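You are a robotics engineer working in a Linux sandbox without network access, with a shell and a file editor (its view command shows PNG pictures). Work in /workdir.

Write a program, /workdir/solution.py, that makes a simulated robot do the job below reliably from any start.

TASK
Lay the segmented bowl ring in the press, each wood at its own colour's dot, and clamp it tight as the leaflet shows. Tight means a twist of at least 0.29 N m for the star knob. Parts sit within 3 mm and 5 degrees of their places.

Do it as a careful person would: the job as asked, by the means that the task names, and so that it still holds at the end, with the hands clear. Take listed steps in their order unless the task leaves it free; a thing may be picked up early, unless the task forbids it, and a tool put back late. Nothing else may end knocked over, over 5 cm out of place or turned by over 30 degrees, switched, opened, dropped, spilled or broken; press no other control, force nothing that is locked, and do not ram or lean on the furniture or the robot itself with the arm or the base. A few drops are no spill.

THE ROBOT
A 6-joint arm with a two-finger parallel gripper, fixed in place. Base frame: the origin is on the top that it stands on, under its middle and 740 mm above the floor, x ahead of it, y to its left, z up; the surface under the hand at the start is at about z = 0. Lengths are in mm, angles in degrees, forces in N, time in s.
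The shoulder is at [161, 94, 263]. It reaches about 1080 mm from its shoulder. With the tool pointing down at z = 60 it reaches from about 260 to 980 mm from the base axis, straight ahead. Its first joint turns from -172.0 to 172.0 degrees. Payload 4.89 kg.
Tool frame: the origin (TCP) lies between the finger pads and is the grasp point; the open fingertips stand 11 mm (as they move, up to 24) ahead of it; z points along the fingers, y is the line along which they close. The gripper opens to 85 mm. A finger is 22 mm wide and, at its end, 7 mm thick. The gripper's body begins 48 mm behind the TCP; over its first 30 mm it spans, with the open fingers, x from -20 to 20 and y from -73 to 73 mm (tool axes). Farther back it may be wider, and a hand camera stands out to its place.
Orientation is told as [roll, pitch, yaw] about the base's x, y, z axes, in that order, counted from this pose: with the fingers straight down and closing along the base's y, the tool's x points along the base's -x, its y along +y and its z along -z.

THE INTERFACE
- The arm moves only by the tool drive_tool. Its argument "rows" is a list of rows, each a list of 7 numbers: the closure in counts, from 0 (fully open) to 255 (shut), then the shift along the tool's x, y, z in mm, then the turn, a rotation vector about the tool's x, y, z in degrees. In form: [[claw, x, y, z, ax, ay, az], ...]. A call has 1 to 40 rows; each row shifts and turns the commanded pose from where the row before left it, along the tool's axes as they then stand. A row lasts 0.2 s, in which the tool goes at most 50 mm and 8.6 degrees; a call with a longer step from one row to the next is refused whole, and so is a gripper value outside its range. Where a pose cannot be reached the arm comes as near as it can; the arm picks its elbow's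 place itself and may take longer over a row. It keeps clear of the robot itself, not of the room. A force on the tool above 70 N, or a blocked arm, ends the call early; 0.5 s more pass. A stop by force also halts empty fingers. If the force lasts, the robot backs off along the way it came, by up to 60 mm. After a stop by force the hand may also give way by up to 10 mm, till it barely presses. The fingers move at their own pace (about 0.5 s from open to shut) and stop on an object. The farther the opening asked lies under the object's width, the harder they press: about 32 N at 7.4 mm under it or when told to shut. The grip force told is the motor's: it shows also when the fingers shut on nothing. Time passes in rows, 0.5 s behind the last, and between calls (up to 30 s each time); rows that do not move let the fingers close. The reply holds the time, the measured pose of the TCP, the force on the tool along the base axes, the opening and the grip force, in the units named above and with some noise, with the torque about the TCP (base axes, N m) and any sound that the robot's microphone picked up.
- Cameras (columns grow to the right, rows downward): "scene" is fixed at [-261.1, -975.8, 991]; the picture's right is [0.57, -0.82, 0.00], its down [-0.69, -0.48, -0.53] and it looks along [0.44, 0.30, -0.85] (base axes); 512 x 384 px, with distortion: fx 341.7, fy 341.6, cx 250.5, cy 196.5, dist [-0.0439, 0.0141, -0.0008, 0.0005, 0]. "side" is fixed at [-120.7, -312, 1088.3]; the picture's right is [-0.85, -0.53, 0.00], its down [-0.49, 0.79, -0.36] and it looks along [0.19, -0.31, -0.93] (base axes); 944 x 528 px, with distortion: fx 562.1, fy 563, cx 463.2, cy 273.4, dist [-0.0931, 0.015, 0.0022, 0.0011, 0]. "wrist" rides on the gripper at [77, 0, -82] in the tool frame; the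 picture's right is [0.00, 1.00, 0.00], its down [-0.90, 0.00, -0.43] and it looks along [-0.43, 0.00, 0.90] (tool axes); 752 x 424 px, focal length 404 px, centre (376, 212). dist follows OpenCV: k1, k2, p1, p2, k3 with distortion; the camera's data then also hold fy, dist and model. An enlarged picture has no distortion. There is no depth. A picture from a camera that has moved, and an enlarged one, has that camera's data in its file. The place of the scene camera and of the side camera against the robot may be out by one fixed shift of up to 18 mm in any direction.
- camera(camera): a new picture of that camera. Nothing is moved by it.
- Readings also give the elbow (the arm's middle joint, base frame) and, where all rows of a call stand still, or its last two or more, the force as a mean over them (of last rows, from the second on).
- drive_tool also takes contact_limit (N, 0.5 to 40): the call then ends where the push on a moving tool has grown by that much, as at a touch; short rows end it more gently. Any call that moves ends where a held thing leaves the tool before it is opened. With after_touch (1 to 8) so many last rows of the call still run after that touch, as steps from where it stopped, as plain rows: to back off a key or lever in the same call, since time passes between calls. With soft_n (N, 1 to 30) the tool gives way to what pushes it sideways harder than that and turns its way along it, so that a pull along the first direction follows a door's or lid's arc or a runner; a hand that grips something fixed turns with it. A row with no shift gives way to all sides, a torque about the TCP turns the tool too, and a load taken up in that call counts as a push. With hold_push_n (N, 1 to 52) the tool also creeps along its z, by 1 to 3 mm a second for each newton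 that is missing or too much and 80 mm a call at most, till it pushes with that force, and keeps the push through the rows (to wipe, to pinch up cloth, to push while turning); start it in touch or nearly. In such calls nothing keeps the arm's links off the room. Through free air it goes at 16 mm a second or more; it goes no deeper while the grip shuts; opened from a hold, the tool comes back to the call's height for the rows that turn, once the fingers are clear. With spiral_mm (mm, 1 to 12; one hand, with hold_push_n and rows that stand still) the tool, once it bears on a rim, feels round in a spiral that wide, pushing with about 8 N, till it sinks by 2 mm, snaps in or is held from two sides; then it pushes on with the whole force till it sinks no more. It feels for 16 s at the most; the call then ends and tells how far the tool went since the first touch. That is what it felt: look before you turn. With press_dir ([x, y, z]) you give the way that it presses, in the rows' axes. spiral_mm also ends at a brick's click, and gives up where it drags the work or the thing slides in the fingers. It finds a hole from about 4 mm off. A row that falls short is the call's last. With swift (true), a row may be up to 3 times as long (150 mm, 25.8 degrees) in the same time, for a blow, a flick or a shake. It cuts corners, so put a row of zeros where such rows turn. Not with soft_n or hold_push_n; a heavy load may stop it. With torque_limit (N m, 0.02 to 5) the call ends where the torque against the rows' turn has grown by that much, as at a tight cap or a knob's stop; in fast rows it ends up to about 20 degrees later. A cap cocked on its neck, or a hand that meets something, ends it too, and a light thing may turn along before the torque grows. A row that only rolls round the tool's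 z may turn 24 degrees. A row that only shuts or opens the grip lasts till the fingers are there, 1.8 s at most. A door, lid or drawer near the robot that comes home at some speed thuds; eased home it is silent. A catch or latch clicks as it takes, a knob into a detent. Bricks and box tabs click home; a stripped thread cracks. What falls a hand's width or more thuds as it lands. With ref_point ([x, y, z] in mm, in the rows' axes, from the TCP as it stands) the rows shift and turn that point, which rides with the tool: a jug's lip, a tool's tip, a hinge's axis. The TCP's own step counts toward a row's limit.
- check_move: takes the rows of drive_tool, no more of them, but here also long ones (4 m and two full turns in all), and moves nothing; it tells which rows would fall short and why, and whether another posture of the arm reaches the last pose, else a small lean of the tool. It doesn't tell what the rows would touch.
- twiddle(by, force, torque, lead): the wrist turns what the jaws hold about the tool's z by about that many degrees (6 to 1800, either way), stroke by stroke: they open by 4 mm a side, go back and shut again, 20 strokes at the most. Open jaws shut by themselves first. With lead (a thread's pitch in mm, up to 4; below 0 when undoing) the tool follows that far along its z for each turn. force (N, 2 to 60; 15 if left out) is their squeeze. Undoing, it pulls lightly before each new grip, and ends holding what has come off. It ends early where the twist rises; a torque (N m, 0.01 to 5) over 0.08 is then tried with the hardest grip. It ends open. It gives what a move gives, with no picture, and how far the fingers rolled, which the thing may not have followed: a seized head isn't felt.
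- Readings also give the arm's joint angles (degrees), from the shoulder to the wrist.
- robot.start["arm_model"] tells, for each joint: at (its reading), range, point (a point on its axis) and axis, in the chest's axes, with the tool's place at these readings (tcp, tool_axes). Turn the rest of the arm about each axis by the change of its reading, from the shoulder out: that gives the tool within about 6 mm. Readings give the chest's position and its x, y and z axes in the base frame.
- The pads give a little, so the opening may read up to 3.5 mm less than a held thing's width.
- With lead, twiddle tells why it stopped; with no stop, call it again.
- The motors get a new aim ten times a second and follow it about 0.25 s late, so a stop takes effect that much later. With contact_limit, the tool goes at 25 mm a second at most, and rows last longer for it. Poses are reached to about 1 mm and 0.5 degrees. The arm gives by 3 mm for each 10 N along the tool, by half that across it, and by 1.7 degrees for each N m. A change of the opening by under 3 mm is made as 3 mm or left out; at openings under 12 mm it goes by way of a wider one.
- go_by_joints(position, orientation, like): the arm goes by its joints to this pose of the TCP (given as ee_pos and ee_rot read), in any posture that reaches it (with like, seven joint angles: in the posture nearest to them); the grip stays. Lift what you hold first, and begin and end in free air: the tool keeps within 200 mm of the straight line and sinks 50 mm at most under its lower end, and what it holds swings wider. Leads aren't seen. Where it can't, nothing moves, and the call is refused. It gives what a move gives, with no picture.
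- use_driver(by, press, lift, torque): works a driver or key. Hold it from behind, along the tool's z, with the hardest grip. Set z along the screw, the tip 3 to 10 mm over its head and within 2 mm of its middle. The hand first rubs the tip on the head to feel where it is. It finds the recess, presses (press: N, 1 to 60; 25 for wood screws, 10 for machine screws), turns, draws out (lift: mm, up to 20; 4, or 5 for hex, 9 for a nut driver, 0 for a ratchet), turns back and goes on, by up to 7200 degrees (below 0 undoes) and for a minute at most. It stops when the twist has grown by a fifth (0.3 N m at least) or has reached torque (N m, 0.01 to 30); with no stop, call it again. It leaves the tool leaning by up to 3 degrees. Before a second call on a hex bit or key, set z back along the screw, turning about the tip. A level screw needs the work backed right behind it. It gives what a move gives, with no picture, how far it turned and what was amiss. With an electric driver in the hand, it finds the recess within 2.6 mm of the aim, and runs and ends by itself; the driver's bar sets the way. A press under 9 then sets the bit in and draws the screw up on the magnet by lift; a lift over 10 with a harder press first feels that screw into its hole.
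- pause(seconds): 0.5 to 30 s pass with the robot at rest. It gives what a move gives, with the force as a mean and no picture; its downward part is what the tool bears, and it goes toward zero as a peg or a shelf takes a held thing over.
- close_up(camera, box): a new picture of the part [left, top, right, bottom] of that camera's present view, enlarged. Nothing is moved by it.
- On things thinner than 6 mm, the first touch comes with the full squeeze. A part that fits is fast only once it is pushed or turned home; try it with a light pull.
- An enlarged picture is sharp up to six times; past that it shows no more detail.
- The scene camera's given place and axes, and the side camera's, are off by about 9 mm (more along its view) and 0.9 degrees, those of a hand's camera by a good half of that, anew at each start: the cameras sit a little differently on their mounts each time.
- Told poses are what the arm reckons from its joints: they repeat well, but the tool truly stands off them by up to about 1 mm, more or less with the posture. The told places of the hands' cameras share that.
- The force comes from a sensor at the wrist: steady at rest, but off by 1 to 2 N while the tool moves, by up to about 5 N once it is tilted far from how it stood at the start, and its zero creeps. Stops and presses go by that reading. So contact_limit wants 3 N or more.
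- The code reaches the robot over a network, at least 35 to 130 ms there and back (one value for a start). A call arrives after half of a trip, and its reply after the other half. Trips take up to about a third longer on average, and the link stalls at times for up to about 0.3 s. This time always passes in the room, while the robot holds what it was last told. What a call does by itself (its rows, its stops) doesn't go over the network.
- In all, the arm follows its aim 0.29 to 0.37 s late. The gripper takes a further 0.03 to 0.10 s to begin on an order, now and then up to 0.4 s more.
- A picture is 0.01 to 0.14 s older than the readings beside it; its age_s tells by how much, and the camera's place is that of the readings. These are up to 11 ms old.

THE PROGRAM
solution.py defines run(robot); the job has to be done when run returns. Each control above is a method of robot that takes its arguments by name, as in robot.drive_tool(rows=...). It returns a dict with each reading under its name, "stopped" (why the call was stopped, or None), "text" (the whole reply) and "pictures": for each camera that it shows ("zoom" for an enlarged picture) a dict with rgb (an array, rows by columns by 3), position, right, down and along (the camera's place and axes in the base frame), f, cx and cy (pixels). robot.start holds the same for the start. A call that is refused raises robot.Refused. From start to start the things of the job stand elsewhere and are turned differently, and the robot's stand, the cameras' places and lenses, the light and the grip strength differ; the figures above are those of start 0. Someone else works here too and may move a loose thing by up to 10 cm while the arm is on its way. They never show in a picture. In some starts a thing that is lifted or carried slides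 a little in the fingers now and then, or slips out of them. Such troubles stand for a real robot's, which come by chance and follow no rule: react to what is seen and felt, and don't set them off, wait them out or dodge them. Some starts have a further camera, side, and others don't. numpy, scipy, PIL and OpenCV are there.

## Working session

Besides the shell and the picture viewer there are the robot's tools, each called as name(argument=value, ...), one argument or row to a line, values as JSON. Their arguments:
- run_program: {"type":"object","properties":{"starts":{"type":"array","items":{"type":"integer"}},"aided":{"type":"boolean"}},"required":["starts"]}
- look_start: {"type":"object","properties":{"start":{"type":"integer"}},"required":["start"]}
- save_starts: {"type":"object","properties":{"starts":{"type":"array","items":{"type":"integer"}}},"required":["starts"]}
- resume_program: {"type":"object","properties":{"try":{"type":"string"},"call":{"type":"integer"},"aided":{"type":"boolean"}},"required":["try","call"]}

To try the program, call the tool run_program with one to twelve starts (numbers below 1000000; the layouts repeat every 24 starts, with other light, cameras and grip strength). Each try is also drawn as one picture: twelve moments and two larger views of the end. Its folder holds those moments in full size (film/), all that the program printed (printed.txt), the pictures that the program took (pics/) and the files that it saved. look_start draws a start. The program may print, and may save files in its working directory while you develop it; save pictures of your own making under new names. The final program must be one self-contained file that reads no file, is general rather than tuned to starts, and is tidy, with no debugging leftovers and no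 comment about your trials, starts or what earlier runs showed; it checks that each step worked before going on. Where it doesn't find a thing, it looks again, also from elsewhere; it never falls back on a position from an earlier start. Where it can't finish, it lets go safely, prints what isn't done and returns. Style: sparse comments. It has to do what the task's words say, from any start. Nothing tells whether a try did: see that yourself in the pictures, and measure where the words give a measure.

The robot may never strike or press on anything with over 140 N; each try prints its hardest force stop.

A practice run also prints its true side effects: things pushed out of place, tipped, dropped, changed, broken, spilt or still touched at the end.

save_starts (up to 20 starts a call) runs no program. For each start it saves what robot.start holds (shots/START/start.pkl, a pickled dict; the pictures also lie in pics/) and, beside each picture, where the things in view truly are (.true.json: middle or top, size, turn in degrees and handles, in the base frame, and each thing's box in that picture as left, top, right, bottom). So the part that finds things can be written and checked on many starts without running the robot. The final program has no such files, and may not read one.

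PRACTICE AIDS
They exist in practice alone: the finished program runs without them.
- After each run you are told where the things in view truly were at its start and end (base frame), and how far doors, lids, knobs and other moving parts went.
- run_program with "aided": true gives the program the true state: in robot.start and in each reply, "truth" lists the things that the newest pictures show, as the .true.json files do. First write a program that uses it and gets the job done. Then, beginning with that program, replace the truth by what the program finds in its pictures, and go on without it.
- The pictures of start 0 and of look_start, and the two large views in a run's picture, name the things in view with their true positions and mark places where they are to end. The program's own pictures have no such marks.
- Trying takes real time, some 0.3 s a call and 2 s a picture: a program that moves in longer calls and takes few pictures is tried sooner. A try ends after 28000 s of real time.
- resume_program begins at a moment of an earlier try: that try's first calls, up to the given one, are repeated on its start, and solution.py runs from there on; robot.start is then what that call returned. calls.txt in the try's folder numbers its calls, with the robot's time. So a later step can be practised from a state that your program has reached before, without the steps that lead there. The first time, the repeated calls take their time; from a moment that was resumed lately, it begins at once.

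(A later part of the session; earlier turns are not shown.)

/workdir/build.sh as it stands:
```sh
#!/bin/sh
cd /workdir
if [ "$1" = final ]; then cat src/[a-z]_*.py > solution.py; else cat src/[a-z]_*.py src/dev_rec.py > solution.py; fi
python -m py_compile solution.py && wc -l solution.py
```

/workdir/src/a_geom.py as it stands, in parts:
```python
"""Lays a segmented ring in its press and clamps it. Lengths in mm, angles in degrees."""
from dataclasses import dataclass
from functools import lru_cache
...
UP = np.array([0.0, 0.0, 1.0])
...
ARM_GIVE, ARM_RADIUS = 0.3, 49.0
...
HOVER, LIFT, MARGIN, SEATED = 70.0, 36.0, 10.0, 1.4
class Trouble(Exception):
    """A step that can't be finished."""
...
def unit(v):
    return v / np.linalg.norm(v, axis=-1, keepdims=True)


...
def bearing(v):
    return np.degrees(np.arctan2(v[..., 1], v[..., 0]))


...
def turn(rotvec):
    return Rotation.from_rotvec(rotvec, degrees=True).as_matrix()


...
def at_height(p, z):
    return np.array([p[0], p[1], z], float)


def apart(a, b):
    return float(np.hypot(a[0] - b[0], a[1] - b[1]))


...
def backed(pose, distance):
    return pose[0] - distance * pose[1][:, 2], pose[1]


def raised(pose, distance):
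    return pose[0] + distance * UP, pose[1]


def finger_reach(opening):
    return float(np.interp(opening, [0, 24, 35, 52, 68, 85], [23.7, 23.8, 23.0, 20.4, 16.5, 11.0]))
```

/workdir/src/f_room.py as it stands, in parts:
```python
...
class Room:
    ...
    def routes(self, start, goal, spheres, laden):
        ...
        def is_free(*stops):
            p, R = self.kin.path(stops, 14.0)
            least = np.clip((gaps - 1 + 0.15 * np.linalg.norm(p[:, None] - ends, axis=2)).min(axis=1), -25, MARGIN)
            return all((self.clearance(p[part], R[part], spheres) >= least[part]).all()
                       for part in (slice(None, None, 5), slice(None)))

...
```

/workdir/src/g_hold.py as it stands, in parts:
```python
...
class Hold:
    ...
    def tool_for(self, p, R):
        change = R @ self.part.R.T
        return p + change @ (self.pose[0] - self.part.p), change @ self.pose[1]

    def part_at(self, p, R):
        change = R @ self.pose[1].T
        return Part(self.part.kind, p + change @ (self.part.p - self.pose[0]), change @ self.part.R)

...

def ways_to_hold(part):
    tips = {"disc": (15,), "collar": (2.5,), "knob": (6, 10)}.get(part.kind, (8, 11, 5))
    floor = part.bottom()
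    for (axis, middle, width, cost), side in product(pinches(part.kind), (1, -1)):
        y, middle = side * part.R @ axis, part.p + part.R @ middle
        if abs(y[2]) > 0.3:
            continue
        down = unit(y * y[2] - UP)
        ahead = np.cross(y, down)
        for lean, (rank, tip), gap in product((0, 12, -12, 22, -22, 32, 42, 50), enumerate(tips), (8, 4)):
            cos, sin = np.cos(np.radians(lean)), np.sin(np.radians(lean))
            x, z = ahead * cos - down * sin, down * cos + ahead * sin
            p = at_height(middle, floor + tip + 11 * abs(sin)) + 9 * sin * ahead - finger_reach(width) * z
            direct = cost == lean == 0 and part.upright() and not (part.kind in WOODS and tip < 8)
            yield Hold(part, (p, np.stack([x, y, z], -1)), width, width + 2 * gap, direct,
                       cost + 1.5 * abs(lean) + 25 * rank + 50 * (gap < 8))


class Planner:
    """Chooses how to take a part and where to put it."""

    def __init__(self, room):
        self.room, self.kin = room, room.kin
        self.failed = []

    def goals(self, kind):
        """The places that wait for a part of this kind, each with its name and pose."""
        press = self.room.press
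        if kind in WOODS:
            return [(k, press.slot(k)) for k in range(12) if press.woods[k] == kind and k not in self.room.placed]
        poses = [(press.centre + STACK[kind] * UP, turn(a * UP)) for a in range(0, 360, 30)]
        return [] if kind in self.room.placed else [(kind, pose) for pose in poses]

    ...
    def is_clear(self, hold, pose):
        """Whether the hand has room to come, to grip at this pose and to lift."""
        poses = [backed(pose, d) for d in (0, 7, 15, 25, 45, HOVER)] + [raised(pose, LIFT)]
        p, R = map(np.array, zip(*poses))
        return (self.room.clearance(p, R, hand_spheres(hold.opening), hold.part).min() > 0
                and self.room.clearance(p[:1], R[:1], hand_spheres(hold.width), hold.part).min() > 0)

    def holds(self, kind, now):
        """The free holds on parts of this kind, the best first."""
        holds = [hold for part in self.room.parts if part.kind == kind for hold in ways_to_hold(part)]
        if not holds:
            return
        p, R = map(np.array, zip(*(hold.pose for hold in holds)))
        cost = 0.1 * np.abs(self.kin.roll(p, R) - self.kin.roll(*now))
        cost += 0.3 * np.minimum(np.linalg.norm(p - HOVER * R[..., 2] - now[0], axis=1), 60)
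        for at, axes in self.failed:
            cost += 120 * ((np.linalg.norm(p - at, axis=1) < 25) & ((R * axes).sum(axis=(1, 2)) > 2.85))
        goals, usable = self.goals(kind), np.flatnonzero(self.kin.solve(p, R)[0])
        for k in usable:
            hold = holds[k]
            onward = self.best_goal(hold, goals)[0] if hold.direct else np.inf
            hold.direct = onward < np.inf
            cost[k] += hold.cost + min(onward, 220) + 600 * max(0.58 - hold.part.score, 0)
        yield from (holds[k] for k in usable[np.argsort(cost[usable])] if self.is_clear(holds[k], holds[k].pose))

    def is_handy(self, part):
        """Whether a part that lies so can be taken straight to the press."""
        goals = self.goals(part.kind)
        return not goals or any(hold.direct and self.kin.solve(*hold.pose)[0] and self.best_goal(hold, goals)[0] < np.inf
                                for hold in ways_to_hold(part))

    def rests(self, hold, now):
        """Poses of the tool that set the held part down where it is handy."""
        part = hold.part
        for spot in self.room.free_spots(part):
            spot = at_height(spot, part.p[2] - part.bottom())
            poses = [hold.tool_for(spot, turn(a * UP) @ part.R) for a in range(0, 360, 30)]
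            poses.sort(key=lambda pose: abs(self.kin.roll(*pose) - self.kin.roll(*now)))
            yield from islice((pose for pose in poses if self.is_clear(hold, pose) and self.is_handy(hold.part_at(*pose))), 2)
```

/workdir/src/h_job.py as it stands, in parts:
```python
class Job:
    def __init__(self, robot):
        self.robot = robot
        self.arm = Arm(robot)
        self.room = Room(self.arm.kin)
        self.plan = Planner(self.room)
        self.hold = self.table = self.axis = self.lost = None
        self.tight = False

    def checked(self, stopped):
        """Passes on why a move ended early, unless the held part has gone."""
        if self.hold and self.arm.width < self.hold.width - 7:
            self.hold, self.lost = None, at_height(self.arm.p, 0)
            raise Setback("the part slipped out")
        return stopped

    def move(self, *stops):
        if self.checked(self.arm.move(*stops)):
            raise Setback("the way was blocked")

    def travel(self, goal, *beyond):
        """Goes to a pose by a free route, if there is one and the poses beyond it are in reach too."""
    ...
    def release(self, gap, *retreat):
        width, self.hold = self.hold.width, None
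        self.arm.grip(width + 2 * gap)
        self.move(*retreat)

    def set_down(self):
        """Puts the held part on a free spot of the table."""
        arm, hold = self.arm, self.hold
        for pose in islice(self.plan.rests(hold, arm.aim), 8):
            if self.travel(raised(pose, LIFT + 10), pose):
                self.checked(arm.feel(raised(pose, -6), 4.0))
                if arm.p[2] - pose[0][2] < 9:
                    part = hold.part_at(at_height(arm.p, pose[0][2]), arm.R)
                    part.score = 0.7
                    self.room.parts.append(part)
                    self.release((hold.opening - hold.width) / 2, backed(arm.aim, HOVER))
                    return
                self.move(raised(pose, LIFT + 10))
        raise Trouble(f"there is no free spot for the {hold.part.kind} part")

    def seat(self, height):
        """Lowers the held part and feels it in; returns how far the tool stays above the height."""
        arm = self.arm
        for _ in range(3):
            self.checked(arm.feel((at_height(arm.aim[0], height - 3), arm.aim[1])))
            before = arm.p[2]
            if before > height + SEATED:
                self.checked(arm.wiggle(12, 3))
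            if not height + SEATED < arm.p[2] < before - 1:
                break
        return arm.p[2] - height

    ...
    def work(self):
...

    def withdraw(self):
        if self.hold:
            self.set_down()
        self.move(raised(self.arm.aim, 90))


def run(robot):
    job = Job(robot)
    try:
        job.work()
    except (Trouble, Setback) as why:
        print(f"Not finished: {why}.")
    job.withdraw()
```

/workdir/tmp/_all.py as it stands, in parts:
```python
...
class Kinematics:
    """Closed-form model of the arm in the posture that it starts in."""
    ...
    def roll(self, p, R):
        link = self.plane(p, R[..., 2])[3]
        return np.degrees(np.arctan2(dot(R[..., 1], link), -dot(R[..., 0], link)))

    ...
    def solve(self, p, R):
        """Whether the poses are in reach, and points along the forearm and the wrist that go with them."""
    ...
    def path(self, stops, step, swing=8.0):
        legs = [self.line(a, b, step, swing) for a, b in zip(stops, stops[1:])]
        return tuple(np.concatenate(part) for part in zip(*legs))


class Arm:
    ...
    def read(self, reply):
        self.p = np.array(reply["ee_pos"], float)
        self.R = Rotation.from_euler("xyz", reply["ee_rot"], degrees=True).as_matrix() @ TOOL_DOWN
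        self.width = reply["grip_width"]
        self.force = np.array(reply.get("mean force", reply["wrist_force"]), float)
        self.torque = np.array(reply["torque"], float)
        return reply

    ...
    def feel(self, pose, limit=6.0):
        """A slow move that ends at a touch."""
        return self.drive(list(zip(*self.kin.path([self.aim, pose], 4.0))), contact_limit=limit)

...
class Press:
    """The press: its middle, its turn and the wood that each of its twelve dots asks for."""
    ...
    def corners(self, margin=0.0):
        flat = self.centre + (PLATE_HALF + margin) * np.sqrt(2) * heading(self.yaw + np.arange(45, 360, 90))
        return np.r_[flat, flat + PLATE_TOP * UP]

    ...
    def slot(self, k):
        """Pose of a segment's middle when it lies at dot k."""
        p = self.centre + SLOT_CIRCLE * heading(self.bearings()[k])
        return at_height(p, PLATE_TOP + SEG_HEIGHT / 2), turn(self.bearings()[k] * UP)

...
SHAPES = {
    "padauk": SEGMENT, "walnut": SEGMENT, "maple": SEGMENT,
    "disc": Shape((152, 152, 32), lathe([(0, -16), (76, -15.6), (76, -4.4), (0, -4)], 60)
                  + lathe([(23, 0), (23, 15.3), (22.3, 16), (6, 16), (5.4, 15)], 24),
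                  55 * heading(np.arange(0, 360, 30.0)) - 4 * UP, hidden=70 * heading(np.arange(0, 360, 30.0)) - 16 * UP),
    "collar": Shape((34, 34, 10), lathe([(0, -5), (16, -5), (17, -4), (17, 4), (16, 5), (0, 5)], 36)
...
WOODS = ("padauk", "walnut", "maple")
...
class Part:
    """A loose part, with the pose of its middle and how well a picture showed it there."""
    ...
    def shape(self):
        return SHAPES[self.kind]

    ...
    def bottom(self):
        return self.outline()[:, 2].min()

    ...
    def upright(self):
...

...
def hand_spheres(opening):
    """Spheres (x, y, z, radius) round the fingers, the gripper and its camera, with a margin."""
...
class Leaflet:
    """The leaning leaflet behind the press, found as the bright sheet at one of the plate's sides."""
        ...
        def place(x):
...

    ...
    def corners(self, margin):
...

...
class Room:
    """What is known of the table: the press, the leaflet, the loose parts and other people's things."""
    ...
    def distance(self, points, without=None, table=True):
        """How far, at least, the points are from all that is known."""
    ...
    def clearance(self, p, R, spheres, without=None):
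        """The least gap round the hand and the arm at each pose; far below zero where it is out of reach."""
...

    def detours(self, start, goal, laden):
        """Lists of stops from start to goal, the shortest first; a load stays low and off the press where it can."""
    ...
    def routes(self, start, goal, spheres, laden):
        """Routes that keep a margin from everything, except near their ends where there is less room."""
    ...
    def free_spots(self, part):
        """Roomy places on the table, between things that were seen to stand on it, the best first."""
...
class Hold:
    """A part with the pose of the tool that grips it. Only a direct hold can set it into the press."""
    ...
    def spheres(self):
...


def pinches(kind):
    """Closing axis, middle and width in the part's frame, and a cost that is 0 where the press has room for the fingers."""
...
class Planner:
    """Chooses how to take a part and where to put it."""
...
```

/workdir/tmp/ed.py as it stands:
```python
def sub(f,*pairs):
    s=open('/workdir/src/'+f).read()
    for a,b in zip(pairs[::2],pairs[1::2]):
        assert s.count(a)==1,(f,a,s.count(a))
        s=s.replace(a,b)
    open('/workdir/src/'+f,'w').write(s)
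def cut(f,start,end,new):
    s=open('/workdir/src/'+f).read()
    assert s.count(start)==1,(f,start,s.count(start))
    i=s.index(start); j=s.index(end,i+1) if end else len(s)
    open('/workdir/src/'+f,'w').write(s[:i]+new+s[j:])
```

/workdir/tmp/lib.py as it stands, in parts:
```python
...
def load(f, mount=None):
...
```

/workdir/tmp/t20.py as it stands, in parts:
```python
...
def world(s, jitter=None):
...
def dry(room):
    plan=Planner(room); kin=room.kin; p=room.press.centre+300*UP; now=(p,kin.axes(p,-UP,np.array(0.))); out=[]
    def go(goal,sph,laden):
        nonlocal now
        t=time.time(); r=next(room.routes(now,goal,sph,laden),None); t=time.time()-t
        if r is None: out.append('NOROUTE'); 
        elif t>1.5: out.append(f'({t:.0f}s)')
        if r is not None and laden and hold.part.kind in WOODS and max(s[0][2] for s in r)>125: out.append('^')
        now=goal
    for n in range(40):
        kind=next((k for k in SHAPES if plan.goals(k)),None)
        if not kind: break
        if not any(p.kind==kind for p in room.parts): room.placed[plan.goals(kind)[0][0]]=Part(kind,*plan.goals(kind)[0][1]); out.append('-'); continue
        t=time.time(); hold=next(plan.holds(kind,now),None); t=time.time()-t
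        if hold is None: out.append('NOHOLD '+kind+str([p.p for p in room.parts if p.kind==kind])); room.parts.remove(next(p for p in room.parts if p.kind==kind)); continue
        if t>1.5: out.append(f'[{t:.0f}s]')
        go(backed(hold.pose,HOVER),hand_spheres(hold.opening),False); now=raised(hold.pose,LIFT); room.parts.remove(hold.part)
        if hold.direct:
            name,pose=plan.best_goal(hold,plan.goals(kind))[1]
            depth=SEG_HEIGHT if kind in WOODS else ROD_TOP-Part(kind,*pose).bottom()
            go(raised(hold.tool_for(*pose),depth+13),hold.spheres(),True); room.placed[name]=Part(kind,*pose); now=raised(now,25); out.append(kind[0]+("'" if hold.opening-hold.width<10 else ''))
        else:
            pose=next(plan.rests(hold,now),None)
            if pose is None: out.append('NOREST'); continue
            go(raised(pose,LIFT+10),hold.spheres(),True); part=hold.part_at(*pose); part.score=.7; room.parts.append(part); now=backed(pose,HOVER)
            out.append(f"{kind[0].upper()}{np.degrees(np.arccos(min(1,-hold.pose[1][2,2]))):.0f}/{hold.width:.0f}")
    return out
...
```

```bash
cd /workdir; grep -n -i "wasn't\|slipped\|raised\|SOUND\|STOP\|check_move" runs/017_start44/log.txt runs/017_start37/log.txt | cut -c1-250 | head -30; grep -n "approach" runs/017_start44/log.txt | grep -v look | cut -c1-200
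```

```text
runs/017_start44/log.txt:28:[41 87s] feel [ 683.8 -311.4   46.8] -> stopped at [ 684.3 -311.3   49.5] F[-0.2  0.   1. ]
runs/017_start44/log.txt:35:[51 102s] pick raised Setback("the part wasn't gripped")
runs/017_start44/log.txt:43:[64 126s] feel [ 601.4 -456.7   25.6] 4.0 -> stopped at [ 601.9 -457.3   40.7] F[ 1.3 -0.4  0.7]
runs/017_start44/log.txt:44:[68 131s] feel [ 599.6 -459.2   25.6] 4.0 -> stopped at [ 599.4 -459.1   52.8] F[ 1.3 -0.3  1.6]
runs/017_start44/log.txt:45:[72 138s] feel [ 681.4 -476.7   25.6] 4.0 -> stopped at [ 681.2 -477.4   31.3] F[ 1.5 -0.2  0.8]
runs/017_start44/log.txt:60:[93 173s] feel [ 594.8 -222.4   46.8] -> stopped at [ 593.8 -222.4   49.4] F[ 0.3 -0.4  0.7]
runs/017_start44/log.txt:74:[108 199s] feel [ 716.1 -189.3   47.2] -> stopped at [ 716.6 -189.5   50.2] F[-0.3  0.1  0.6]
runs/017_start44/log.txt:88:[124 222s] feel [ 735.5 -259.8   46.2] -> stopped at [ 735.5 -259.7   49. ] F[-0.3 -0.4  0.6]
runs/017_start44/log.txt:102:[140 244s] feel [ 613.8 -292.8   46.2] -> stopped at [ 614.1 -293.4   49. ] F[-0.4  0.   0.8]
runs/017_start44/log.txt:112:[155 280s] feel [ 643.5 -491.6   27.3] 4.0 -> stopped at [ 643.9 -491.9   33. ] F[1.4 0.2 0.3]
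runs/017_start44/log.txt:125:[172 308s] feel [ 646.7 -170.8   46.9] -> stopped at [ 646.7 -171.    49.7] F[0.1 0.  1. ]
runs/017_start44/log.txt:139:[188 333s] feel [ 735.5 -221.7   46.6] -> stopped at [ 735.3 -222.3   51.7] F[-0.8 -1.3  0.4]
runs/017_start44/log.txt:140:[189 340s] STOP stopped in row 3: it sank and bears again, or is held from two sides; the commanded pose is now the measured one [734.5, -221.6, 49.4] 23.9
runs/017_start44/log.txt:155:[204 362s] feel [ 595.3 -260.8   47.1] -> stopped at [ 595.7 -261.5   52.6] F[-0.9 -0.3  0.6]
runs/017_start44/log.txt:156:[205 371s] STOP stopped in row 3: it sank and bears again, or is held from two sides; the commanded pose is now the measured one [593.4, -259.6, 49.6] 23.9
runs/017_start44/log.txt:171:[220 395s] feel [ 613.7 -189.9   46.4] -> stopped at [ 614.  -189.6   69.8] F[-0.1 -0.3 -0.1]
runs/017_start44/log.txt:172:[221 398s] STOP stopped in row 3: it sank and bears again, or is held from two sides; the commanded pose is now the measured one [613.0, -190.3, 49.2] 23.9
runs/017_start44/log.txt:181:[233 420s] feel [ 642.6 -502.1   27.8] 4.0 -> stopped at [ 642.5 -501.9   33.4] F[-0.4 -0.4  1. ]
runs/017_start44/log.txt:194:[248 439s] feel [ 683.9 -171.    46.8] -> stopped at [ 684.1 -171.    71.4] F[-0.2 -0.2  1.1]
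runs/017_start44/log.txt:195:[249 453s] STOP stopped in row 3: it sank and bears again, or is held from two sides; the commanded pose is now the measured one [684.6, -171.4, 49.4] 23.9
runs/017_start44/log.txt:204:[262 473s] feel [ 623.5 -487.    28.9] 4.0 -> stopped at [ 623.2 -487.5   50.9] F[-0.7 -0.8  0.5]
runs/017_start44/log.txt:205:[262 473s] set_down raised Setback('the part slipped out')
runs/017_start44/log.txt:211:[272 488s] feel [ 643.  -499.2   27.2] 4.0 -> stopped at [ 643.  -499.5   55.2] F[ 0.4 -0.2  0.7]
runs/017_start44/log.txt:212:[276 493s] feel [ 644.4 -498.4   27.2] 4.0 -> stopped at [ 644.4 -498.7   54.9] F[ 0.2 -0.3  0.7]
runs/017_start44/log.txt:213:[280 500s] feel [ 703.  -459.2   27.2] 4.0 -> stopped at [ 703.1 -458.9   33.1] F[ 0.6 -0.5  0.4]
runs/017_start44/log.txt:226:[295 520s] feel [ 717.  -292.3   46.6] -> stopped at [ 717.4 -293.1   69.7] F[-0.5  0.1  0. ]
runs/017_start44/log.txt:227:[296 527s] STOP stopped in row 3: it sank and bears again, or is held from two sides; the commanded pose is now the measured one [717.3, -292.7, 50.0] 23.9
runs/017_start44/log.txt:242:[311 549s] feel [ 646.  -311.6   47.2] -> stopped at [ 646.  -311.9   69.3] F[-0.2 -0.3 -0.7]
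runs/017_start44/log.txt:243:[312 561s] STOP stopped in row 3: it sank and bears again, or is held from two sides; the commanded pose is now the measured one [642.8, -310.2, 49.7] 23.9
runs/017_start44/log.txt:258:[327 586s] feel [ 665.7 -241.4   73.8] -> stopped at [ 666.3 -241.7   76.6] F[-0.4  0.   0.9]
19:[31 70s] approach padauk -> Hold(padauk[ 893.9 -277.4   11. ] y-89 s0.73 tcp[ 893.9 -277.4   31.8] lean0 w24/40 direct=True) true-est [-0.9  1.4  0. ] yaw -0 tilt 0
33:[46 91s] approach padauk -> Hold(padauk[ 684.  -484.4   11. ] y108 s0.75 tcp[ 684.  -484.4   31.8] lean0 w24/40 direct=True) true-est [-0.   1.4  0. ] yaw -1 tilt 0
40:[57 112s] approach padauk -> Hold(padauk[1026.5 -408.1   11. ] y115 s0.71 tcp[1020.6 -406.    31.9] lean42 w40/56 direct=False) true-est [-1.5  2.1  0. ] yaw -0 tilt 0
51:[80 150s] approach padauk -> Hold(padauk[ 693.1 -485.5   11. ] y56 s0.74 tcp[ 693.1 -485.5   31.8] lean0 w24/40 direct=True) true-est [-0.1  0.5  0. ] yaw -1 tilt 0
65:[98 181s] approach padauk -> Hold(padauk[ 638.6 -439.3   11. ] y105 s0.75 tcp[ 638.6 -439.3   31.8] lean0 w24/40 direct=True) true-est [-0.6  1.3  0. ] yaw -0 tilt 0
79:[113 205s] approach walnut -> Hold(walnut[ 740.  -552.2   11. ] y-16 s0.68 tcp[ 740.  -552.2   31.8] lean0 w24/40 direct=True) true-est [0.  1.2 0. ] yaw 1 tilt 0
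93:[129 228s] approach walnut -> Hold(walnut[ 612.3 -572.3   11. ] y120 s0.66 tcp[ 612.3 -572.3   31.8] lean0 w24/40 direct=True) true-est [0.7 1.3 0. ] yaw 0 tilt 0
109:[148 266s] approach walnut -> Hold(walnut[ 895.2 -571.6   11. ] y10 s0.65 tcp[ 893.5 -561.9   33. ] lean42 w24/40 direct=False) true-est [-0.2  1.6  0. ] yaw -0 tilt 0
116:[160 288s] approach walnut -> Hold(walnut[ 645.4 -501.1   11. ] y10 s0.65 tcp[ 645.4 -501.1   31.8] lean0 w24/40 direct=True) true-est [0.6 1.1 0. ] yaw 0 tilt 0
130:[177 314s] approach maple -> Hold(maple[ 833.3 -327.7   11. ] y31 s0.58 tcp[ 833.3 -327.7   31.8] lean0 w24/40 direct=True) true-est [0.7 1.7 0. ] yaw 0 tilt 0
146:[194 345s] approach maple -> Hold(maple[ 898.8 -366.2   11. ] y-167 s0.58 tcp[ 898.8 -366.2   31.8] lean0 w24/40 direct=True) true-est [1.2 1.2 0. ] yaw -0 tilt 0
162:[210 378s] approach maple -> Hold(maple[ 768.1 -443.7   11. ] y100 s0.59 tcp[ 768.1 -443.7   31.8] lean0 w24/40 direct=True) true-est [0.9 0.7 0. ] yaw -0 tilt 0
178:[226 405s] approach maple -> Hold(maple[ 876.  -492.3   11. ] y108 s0.54 tcp[ 873.1 -493.3   33.6] lean12 w24/40 direct=False) true-est [-0.   1.3  0. ] yaw -0 tilt 0
185:[238 424s] approach maple -> Hold(maple[ 644.9 -500.9   11. ] y109 s0.57 tcp[ 644.9 -500.9   31.8] lean0 w24/40 direct=True) true-est [0.1 0.9 0. ] yaw -1 tilt 0
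201:[254 460s] approach maple -> Hold(maple[ 753.3 -368.4   11. ] y-17 s0.61 tcp[ 751.6 -373.7   34.2] lean22 w24/40 direct=False) true-est [0.7 1.4 0. ] yaw 0 tilt 0
208:[265 476s] approach maple -> Hold(maple[ 901.  -440.9   11. ] y47 s0.59 tcp[ 898.8 -438.7   33.6] lean12 w24/40 direct=False) true-est [0.  1.9 0. ] yaw 0 tilt 0
217:[285 504s] approach maple -> Hold(maple[ 703.8 -461.    11. ] y47 s0.59 tcp[ 703.8 -461.    31.8] lean0 w24/40 direct=True) true-est [1.2 2.  0. ] yaw 0 tilt 0
233:[301 533s] approach maple -> Hold(maple[ 624.  -481.4   11. ] y-18 s0.58 tcp[ 624.  -481.4   31.8] lean0 w24/40 direct=True) true-est [1.  1.4 0. ] yaw -0 tilt 0
249:[317 568s] approach disc -> Hold(disc[370.6 -47.8  16. ] y0 s0.69 tcp[370.6 -47.8  36.3] lean0 w46/62 direct=True) true-est [-0.6  0.8  0. ] yaw 132 tilt 0
263:[332 591s] approach collar -> Hold(collar[ 487.8 -132.7    5. ] y0 s0.66 tcp[ 487.8 -132.7   25.6] lean0 w34/50 direct=True) true-est [-0.8  0.7  0. ] yaw 115 tilt 0
277:[348 613s] approach knob -> Hold(knob[587.3 -25.8  12. ] y31 s0.69 tcp[587.3 -25.8  26.7] lean0 w50/66 direct=True) true-est [-0.3  0.8  0. ] yaw -90 tilt 0
```

```bash
cd /workdir/tmp; cat > t27.py <<'E'
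from lib import *
def room_of(run, s):
    k=pickle.load(open(f'/workdir/runs/{run}/known.pkl','rb'))
    kin=Kinematics({'arm_model':k['model'],'chest position':k['chest']})
    room=Room(kin); room.press=Press.__new__(Press); vars(room.press).update(k['press'])
    room.leaflet=Leaflet.__new__(Leaflet); vars(room.leaflet).update(k['leaflet']); room.clutter=k['clutter']; room.area=k['area']
    return room
def why(room,pose,sph,without=None):
    p,R=pose[0][None],pose[1][None]
    ok,arm=room.kin.solve(p,R)
    pts=np.concatenate([p[:, None] + sph[:, :3] @ R.transpose(0, 2, 1), arm], 1)[0]
    gaps=room.distance(pts,without)-np.r_[sph[:,3],np.full(arm.shape[1],ARM_RADIUS)]
    i=np.argsort(gaps)[:4]
    return ok,[(int(j-len(sph)) if j>=len(sph) else 'h%d'%j,round(float(gaps[j]),1),pts[j].round().tolist()) for j in i]
if __name__=='__main__':
    room=room_of('017_start37',37)
    print(room.leaflet.p, bearing(room.leaflet.R[:,0]), room.leaflet.corners(0))
    d=pickle.load(open('/workdir/runs/017_start37/v_057.pkl','rb'))
    hover=d['tool']; pose=backed(hover,-HOVER); part=Part('maple',np.array([544.9,-829.9,11]),turn(107*UP))
    hold=Hold(part,pose,24,49,False); now=raised(pose,LIFT)
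    print(pose, room.kin.roll(*pose))
    for q in (pose,now,backed(now,45),backed(now,90),hover): print(why(room,q,hold.spheres()))
    plan=Planner(room)
    for k in range(12):
        if k!=9: room.placed[k]=Part('maple',*room.press.slot(k))
    print(room.press.woods, room.free_spots(part))
    rests=list(plan.rests(hold,now)); print(len(rests))
    for r in rests[:3]:
        t=time.time(); print(r[0], room.kin.roll(*r), next(room.routes(now,raised(r,LIFT+10),hold.spheres(),True),None), time.time()-t)
E
python t27.py
```

```text
[ 464.15 -541.98    0.26] -3.9722870011373983 [[ 478.69 -332.48    0.26]
 [ 449.6  -751.48    0.26]
 [ 613.37 -341.84  265.26]
 [ 584.27 -760.83  265.26]
 [ 671.23 -345.85  265.26]
 [ 642.13 -764.85  265.26]
 [ 671.23 -345.85    0.26]
 [ 642.13 -764.85    0.26]]
(array([ 542.13, -830.41,   32.63]), array([[-0.93, -0.03,  0.37],
       [-0.03,  1.  ,  0.01],
       [-0.37, -0.  , -0.93]])) -73.83961067035249
(array([ True]), [('h87', 0.0, [542.0, -819.0, 0.0]), ('h91', 0.0, [544.0, -842.0, 0.0]), ('h90', 0.0, [532.0, -843.0, 0.0]), ('h88', 0.0, [528.0, -824.0, 0.0])])
(array([ True]), [('h33', 1.5, [522.0, -773.0, 139.0]), ('h37', 3.1, [505.0, -774.0, 132.0]), ('h32', 12.5, [531.0, -785.0, 117.0]), ('h36', 14.2, [514.0, -785.0, 110.0])])
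(array([ True]), [('h32', 14.2, [514.0, -785.0, 158.0]), ('h33', 15.1, [505.0, -773.0, 181.0]), ('h36', 15.8, [498.0, -786.0, 152.0]), ('h31', 25.2, [524.0, -797.0, 136.0])])
(array([ True]), [('h31', 26.9, [507.0, -797.0, 178.0]), ('h35', 28.6, [490.0, -798.0, 171.0]), ('h76', 29.6, [480.0, -832.0, 225.0]), ('h32', 29.9, [498.0, -786.0, 200.0])])
(array([ True]), [('h32', 15.1, [505.0, -786.0, 146.0]), ('h36', 16.8, [488.0, -786.0, 139.0]), ('h33', 17.5, [496.0, -774.0, 168.0]), ('h31', 26.2, [514.0, -797.0, 123.0])])
['maple', 'padauk', 'maple', 'walnut', 'maple', 'padauk', 'maple', 'walnut', 'maple', 'padauk', 'maple', 'walnut'] [array([ 360.4 , -719.89,   11.  ]), array([ 380.4 , -659.89,   11.  ]), array([ 300.4 , -739.89,   11.  ]), array([ 320.4 , -679.89,   11.  ]), array([ 260.4 , -699.89,   11.  ])]
10
[ 357.64 -720.4    32.63] -85.71417420289646 None 3.7265329360961914
[ 357.75 -718.95   32.63] -52.71587853546054 None 3.671889066696167
[ 377.64 -660.4    32.63] -83.38358311770736 None 3.655470371246338
```

```bash
cd /workdir/tmp; cat > t28.py <<'E'
from t27 import *
room=room_of('017_start37',37)
d=pickle.load(open('/workdir/runs/017_start37/v_057.pkl','rb'))
hover=d['tool']; pose=backed(hover,-HOVER); part=Part('maple',np.array([544.9,-829.9,11]),turn(107*UP))
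hold=Hold(part,pose,24,49,False); now=raised(pose,LIFT); plan=Planner(room)
r=next(plan.rests(hold,now)); goal=raised(r,46); sph=hold.spheres()
print(why(room,goal,sph))
p,R=room.kin.path([now,backed(now,90)],14.); print(room.clearance(p,R,sph))
for n,stops in enumerate(room.detours(backed(now,90),goal,True)):
    p,R=room.kin.path([backed(now,90),*stops],14.); c=room.clearance(p,R,sph)
    if n<4 or c.min()>7: i=c.argmin(); print(n,[s[0] for s in stops],c.min(),p[i],why(room,(p[i],R[i]),sph)[1][0])
    if c.min()>10: break
E
python t28.py | cut -c1-250 | head -20
```

```text
(array([ True]), [('h92', 46.0, [372.0, -728.0, 46.0]), ('h86', 46.0, [371.0, -705.0, 46.0]), ('h85', 46.0, [378.0, -710.0, 46.0]), ('h84', 46.0, [378.0, -724.0, 46.0])])
[ 1.93  2.4  10.26 14.41 14.89 20.21 26.89]
0 [array([ 357.64, -720.4 ,   78.63])] 19.81378173828125 [ 468.39 -801.82  132.55] ('h2', 19.8, [484.0, -776.0, 120.0])
```

```bash
cd /workdir/tmp; cat > t29.py <<'E'
from t20 import *
from t27 import why
room=world(int(sys.argv[1])); plan=Planner(room); kin=room.kin
part=min(room.parts,key=lambda p:apart(p.p,(float(sys.argv[2]),float(sys.argv[3])))); room.parts=[part]
print(part.p,bearing(part.R[:,0]),(part.p-room.leaflet.p)@room.leaflet.R)
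res=[]
for (axis, middle, width, cost), side in product(pinches(part.kind), (1, -1)):
  for tilt in (0,10,-10,20,-20):
    y, mid = side * part.R @ axis, part.p + part.R @ middle
    y=y*np.cos(np.radians(tilt))+UP*np.sin(np.radians(tilt))
    down = unit(y * y[2] - UP); ahead = np.cross(y, down)
    for lean,tip in product(range(-54,55,6),(8,12)):
        cos, sin = np.cos(np.radians(lean)), np.sin(np.radians(lean))
        x, z = ahead * cos - down * sin, down * cos + ahead * sin
        p = at_height(mid, tip + 11 * abs(sin)) + 9 * sin * ahead - finger_reach(width) * z
        pose=(p,np.stack([x,y,z],-1))
        if not kin.solve(*pose)[0]: continue
        poses=[backed(pose,d) for d in (0,15,45,70)]+[raised(pose,LIFT)]
        P,R=map(np.array,zip(*poses)); c=room.clearance(P,R,hand_spheres(width+8),part)
        res.append((c[:4].min(),c[4],tilt,lean,tip,width,bearing(y),pose))
res.sort(key=lambda r:-r[0])
for tilt in (0,10,20):
    for r in [r for r in res if abs(r[2])==tilt][:4]: print(np.round(r[:7],1),why(room,r[7],hand_spheres(r[5]+8),part)[1][:2])
E
python t29.py 18 541 -790; python t29.py 13 544 -830
```

```text
[ 541. -790.   11.] -132.0 [  51.72 -257.07   11.  ]
[ -1.9   6.5   0.   54.   12.   45.5 -72. ] [('h73', -1.9, [502.0, -754.0, 57.0]), ('h69', 0.4, [492.0, -758.0, 43.0])]
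[ -3.6   6.3   0.   48.   12.   45.5 -72. ] [('h73', -3.6, [506.0, -753.0, 60.0]), ('h69', 0.6, [494.0, -757.0, 47.0])]
[ -3.6   6.3   0.  -48.   12.   45.5 108. ] [('h31', -3.6, [506.0, -753.0, 60.0]), ('h82', -2.9, [417.0, -833.0, 35.0])]
[ -3.7   6.5   0.   54.    8.   45.5 -72. ] [('h73', -3.7, [502.0, -754.0, 53.0]), ('h69', -0.8, [492.0, -758.0, 39.0])]
[  6.    7.4 -10.   -6.   12.   43.6 153. ] [('h26', 6.0, [500.0, -793.0, 8.0]), ('h21', 6.5, [502.0, -789.0, 8.0])]
[  6.    9.4 -10.  -12.   12.   45.1 138. ] [('h26', 6.0, [502.0, -784.0, 7.0]), ('h21', 6.9, [505.0, -780.0, 8.0])]
[  6.   15.8 -10.  -18.   12.   45.1 138. ] [('h26', 6.0, [503.0, -783.0, 7.0]), ('h25', 7.2, [508.0, -788.0, 9.0])]
[  5.9  13.7 -10.  -30.   12.   43.6 123. ] [('h26', 5.9, [511.0, -776.0, 7.0]), ('h31', 6.1, [493.0, -759.0, 56.0])]
[ 2.1  3.  20.  -6.  12.  33.2 33. ] [('h64', 2.1, [511.0, -793.0, 4.0]), ('h59', 2.6, [514.0, -797.0, 4.0])]
[   2.1    3.   -20.     6.    12.    33.2 -147. ] [('h1', 2.1, [511.0, -793.0, 4.0]), ('h6', 2.6, [514.0, -797.0, 4.0])]
[ 1.   6.2 20.   0.  12.  40.1 18. ] [('h49', 1.0, [511.0, -799.0, 3.0]), ('h54', 1.0, [510.0, -795.0, 3.0])]
[  0.6   9.4 -20.  -30.   12.   43.6 123. ] [('h26', 0.6, [512.0, -777.0, 2.0]), ('h21', 2.7, [515.0, -775.0, 4.0])]
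[ 544. -830.   11.] 106.99999999999999 [ 102.99 -282.11   11.  ]
[  5.7   5.7   0.   54.    8.   33.2 -88. ] [('h75', 5.7, [481.0, -773.0, 80.0]), ('h71', 6.9, [470.0, -774.0, 66.0])]
[  5.7   7.    0.   54.   12.   33.2 -88. ] [('h75', 5.7, [481.0, -773.0, 84.0]), ('h71', 6.9, [470.0, -774.0, 70.0])]
[  4.9   4.9   0.   48.    8.   33.2 -88. ] [('h75', 4.9, [487.0, -773.0, 87.0]), ('h71', 6.3, [475.0, -774.0, 73.0])]
[  4.9   4.9   0.   48.   12.   33.2 -88. ] [('h75', 4.9, [487.0, -773.0, 91.0]), ('h71', 6.3, [475.0, -774.0, 77.0])]
[  7.  13. -10. -42.  12.  24. 107.] [('h26', 7.0, [535.0, -810.0, 9.0]), ('h25', 8.3, [537.0, -817.0, 10.0])]
[  7.  13.  10.  42.  12.  24. -73.] [('h39', 7.0, [535.0, -810.0, 9.0]), ('h38', 8.3, [537.0, -817.0, 10.0])]
[  7.  16.  10.  48.  12.  24. -73.] [('h39', 7.0, [537.0, -810.0, 9.0]), ('h38', 8.2, [539.0, -817.0, 10.0])]
[  7.  18.  10.  54.  12.  24. -73.] [('h39', 7.0, [538.0, -810.0, 8.0]), ('h38', 8.2, [540.0, -816.0, 10.0])]
[  3.5   4.4  20.   54.   12.   24.  -73. ] [('h39', 3.5, [539.0, -812.0, 5.0]), ('h82', 4.4, [494.0, -797.0, 147.0])]
[  2.3  20.6 -20.  -36.   12.   33.2 122. ] [('h26', 2.3, [525.0, -813.0, 4.0]), ('h25', 4.7, [528.0, -818.0, 6.0])]
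[  2.3  16.1 -20.  -30.   12.   33.2 122. ] [('h26', 2.3, [523.0, -813.0, 4.0]), ('h21', 4.3, [526.0, -811.0, 6.0])]
[  2.3  23.8 -20.  -42.   12.   33.2 122. ] [('h26', 2.3, [526.0, -812.0, 4.0]), ('h27', 4.4, [519.0, -808.0, 6.0])]
```

```bash
cd /workdir/tmp; cat > e1.py <<'E'
from ed import *
sub('f_room.py',"""            least = np.clip((gaps - 1 + 0.15 * np.linalg.norm(p[:, None] - ends, axis=2)).min(axis=1), -25, MARGIN)
""","""            away = np.maximum(np.linalg.norm(p[:, None] - ends, axis=2) - 30, 0)
            least = np.clip((gaps - 1 + 0.15 * away).min(axis=1), -25, MARGIN)
""")
cut('g_hold.py','def ways_to_hold','class Planner','''def ways_to_hold(part, tilts=(0,)):
    """The fingers lean about their closing axis, which itself is tilted; a fallen part has to be able to stand up in them."""
    tips = {"disc": (15,), "collar": (2.5,), "knob": (6, 10)}.get(part.kind, (8, 11, 5))
    floor = part.bottom()
    for (axis, middle, width, cost), side, tilt in product(pinches(part.kind), (1, -1), tilts):
        y, middle = side * part.R @ axis, part.p + part.R @ middle
        if abs(y[2]) > 0.45:
            continue
        y = turn(tilt * unit(np.cross(y, UP))) @ y
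        down = unit(y * y[2] - UP)
        ahead = np.cross(y, down)
        for lean, (rank, tip), gap in product((0, 12, -12, 22, -22, 32, 42, -42, 50), enumerate(tips), (8, 4)):
            cos, sin = np.cos(np.radians(lean)), np.sin(np.radians(lean))
            x, z = ahead * cos - down * sin, down * cos + ahead * sin
            if abs(z @ part.R[:, 2]) > 0.6:
                p = at_height(middle, floor + tip + 11 * abs(sin) + abs(y[2]) * width / 2)
                p += 9 * sin * ahead - finger_reach(width) * z
                direct = cost == lean == tilt == 0 and part.upright() and not (part.kind in WOODS and tip < 8)
                yield Hold(part, (p, np.stack([x, y, z], -1)), width, width + 2 * gap, direct,
                           cost + 1.5 * abs(lean) + 25 * rank + 50 * (gap < 8))


''')
cut('g_hold.py','    def holds(self','        if not holds','''    def holds(self, kind, now):
        """The free holds on parts of this kind, the best first."""
        for tilts in ((0,), (10, -10)):
            holds = [hold for part in self.room.parts if part.kind == kind for hold in ways_to_hold(part, tilts)]
            yield from (hold for hold in self.ranked(holds, now) if self.is_clear(hold, hold.pose))

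    def ranked(self, holds, now):
''')
sub('g_hold.py','''        if not holds:
            return
''','''        if not holds:
            return []
''','goals, usable = self.goals(kind),','goals, usable = self.goals(holds[0].part.kind),',
'yield from (holds[k] for k in usable[np.argsort(cost[usable])] if self.is_clear(holds[k], holds[k].pose))','return [holds[k] for k in usable[np.argsort(cost[usable])]]')
E
python e1.py; (python t20.py 18 13 4 5 14 > o1.txt &  python t20.py 20 21 23 6 > o2.txt; wait); cat o1.txt o2.txt
```

```text
18 p p P42/24 p w w W12/24 w m m m m m' M24/44 m d c k 6s
13 p p p w w w m m m m m (4s) ^ M22/33 m d C12/34 c K22/50 k 9s
4 p p P32/24 p w w W32/24 w m m m m m M32/24 ^ m d c k 5s
5 p p P12/24 p w w W12/24 w m m m m m M22/44 m d c K12/50 k 5s
14 p p p w W22/24 w W12/44 w m m m m m M12/24 ^ m D12/46 d c k 5s
20 p p P42/44 p w w W42/24 w m m m M12/24 m M12/24 m M22/24 m d c k 6s
21 p p P12/24 p w W12/24 w W22/24 w m m m m m M42/44 m d c k 5s
23 p p ^ p w w W22/24 w m m m m m M22/44 m D12/46 d c k 5s
6 p p p w w W12/24 w m m m m m M22/24 m d C12/34 c k 5s
```

```bash
cd /workdir/tmp; cat > e2.py <<'E'
from ed import *
cut('g_hold.py','    def rests(self',None,'''    def rests(self, hold, now):
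        """Poses of the tool that stand the held part upright where it is handy, each with the part as it then lies."""
        flip = turn([180 * (hold.pose[1][:, 2] @ hold.part.R[:, 2] > 0), 0, 0])
        for spot in self.room.free_spots(hold.part):
            parts = [Part(hold.part.kind, spot, turn(yaw * UP), 0.7) for yaw in range(0, 360, 30)]
            options = [(hold.tool_for(spot, part.R @ flip), part) for part in parts]
            options.sort(key=lambda option: abs(self.kin.roll(*option[0]) - self.kin.roll(*now)))
            yield from islice(((pose, part) for pose, part in options if self.is_clear(hold, pose) and self.is_handy(part)), 2)


''')
cut('h_job.py','    def set_down(self','    def seat(','''    def lower(self, height):
        """Goes straight down to the height, or to a touch that comes twice at the same place."""
        arm, before = self.arm, np.inf
        while height + 2 < arm.p[2] < before - 1:
            before = arm.p[2]
            self.checked(arm.feel((at_height(arm.aim[0], height), arm.aim[1])))

    def set_down(self):
        """Puts the held part on a free spot of the table."""
        arm, hold = self.arm, self.hold
        for pose, part in islice(self.plan.rests(hold, arm.aim), 8):
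            if self.travel(raised(pose, LIFT + 10), pose):
                self.lower(pose[0][2] - 6)
                if arm.p[2] - pose[0][2] < 12:
                    self.room.parts.append(part)
                    self.release((hold.opening - hold.width) / 2, backed(arm.aim, HOVER))
                    return
                self.move(raised(pose, LIFT + 10))
        raise Trouble(f"there is no free spot for the {hold.part.kind} part")

''')
cut('h_job.py','    def withdraw(self',None,'''    def withdraw(self):
        """Lets go of what the hand still holds, and takes the hand away."""
        with suppress(Trouble, Setback):
            if self.hold:
                self.set_down()
        with suppress(Setback):
            if self.hold:
                self.lower(0.0)
                self.release(4)
        self.arm.move(backed(self.arm.aim, 90))

    def left_to_do(self):
        waiting = [f"{len(self.plan.goals(kind)) if kind in WOODS else 1} x {kind}"
                   for kind in SHAPES if self.plan.goals(kind)] if self.room.press else ["all parts"]
        return ", ".join(waiting + ["the tightening"])


def run(robot):
    job = Job(robot)
    try:
        job.work()
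    except (Trouble, Setback, robot.Refused) as why:
        print(f"Stopped: {why}. Not done: {job.left_to_do()}.")
    job.withdraw()


''')
sub('h_job.py','''        self.hold = self.table = self.axis = self.lost = None
''','''        self.hold = self.table = self.axis = self.lost = None
''','''        self.move(*retreat)
''','''        if retreat:
            self.move(*retreat)
''')
sub('a_geom.py','from dataclasses import','from contextlib import suppress\nfrom dataclasses import')
s=open('t20.py').read()
s=s.replace("pose=next(plan.rests(hold,now),None)\n            if pose is None","pose,part=next(plan.rests(hold,now),(None,None))\n            if pose is None").replace("part=hold.part_at(*pose); part.score=.7; ","")
open('t20.py','w').write(s)
E
python e2.py; python t20.py 18 14; cd ..; ./build.sh
```

```text
18 p p P42/24 p w w W12/24 w m m m m m' M24/44 m d c k 5s
14 p p p w W22/24 w W12/44 w m m m m m M12/24 ^ m D12/46 d c k 4s
1451 solution.py
```

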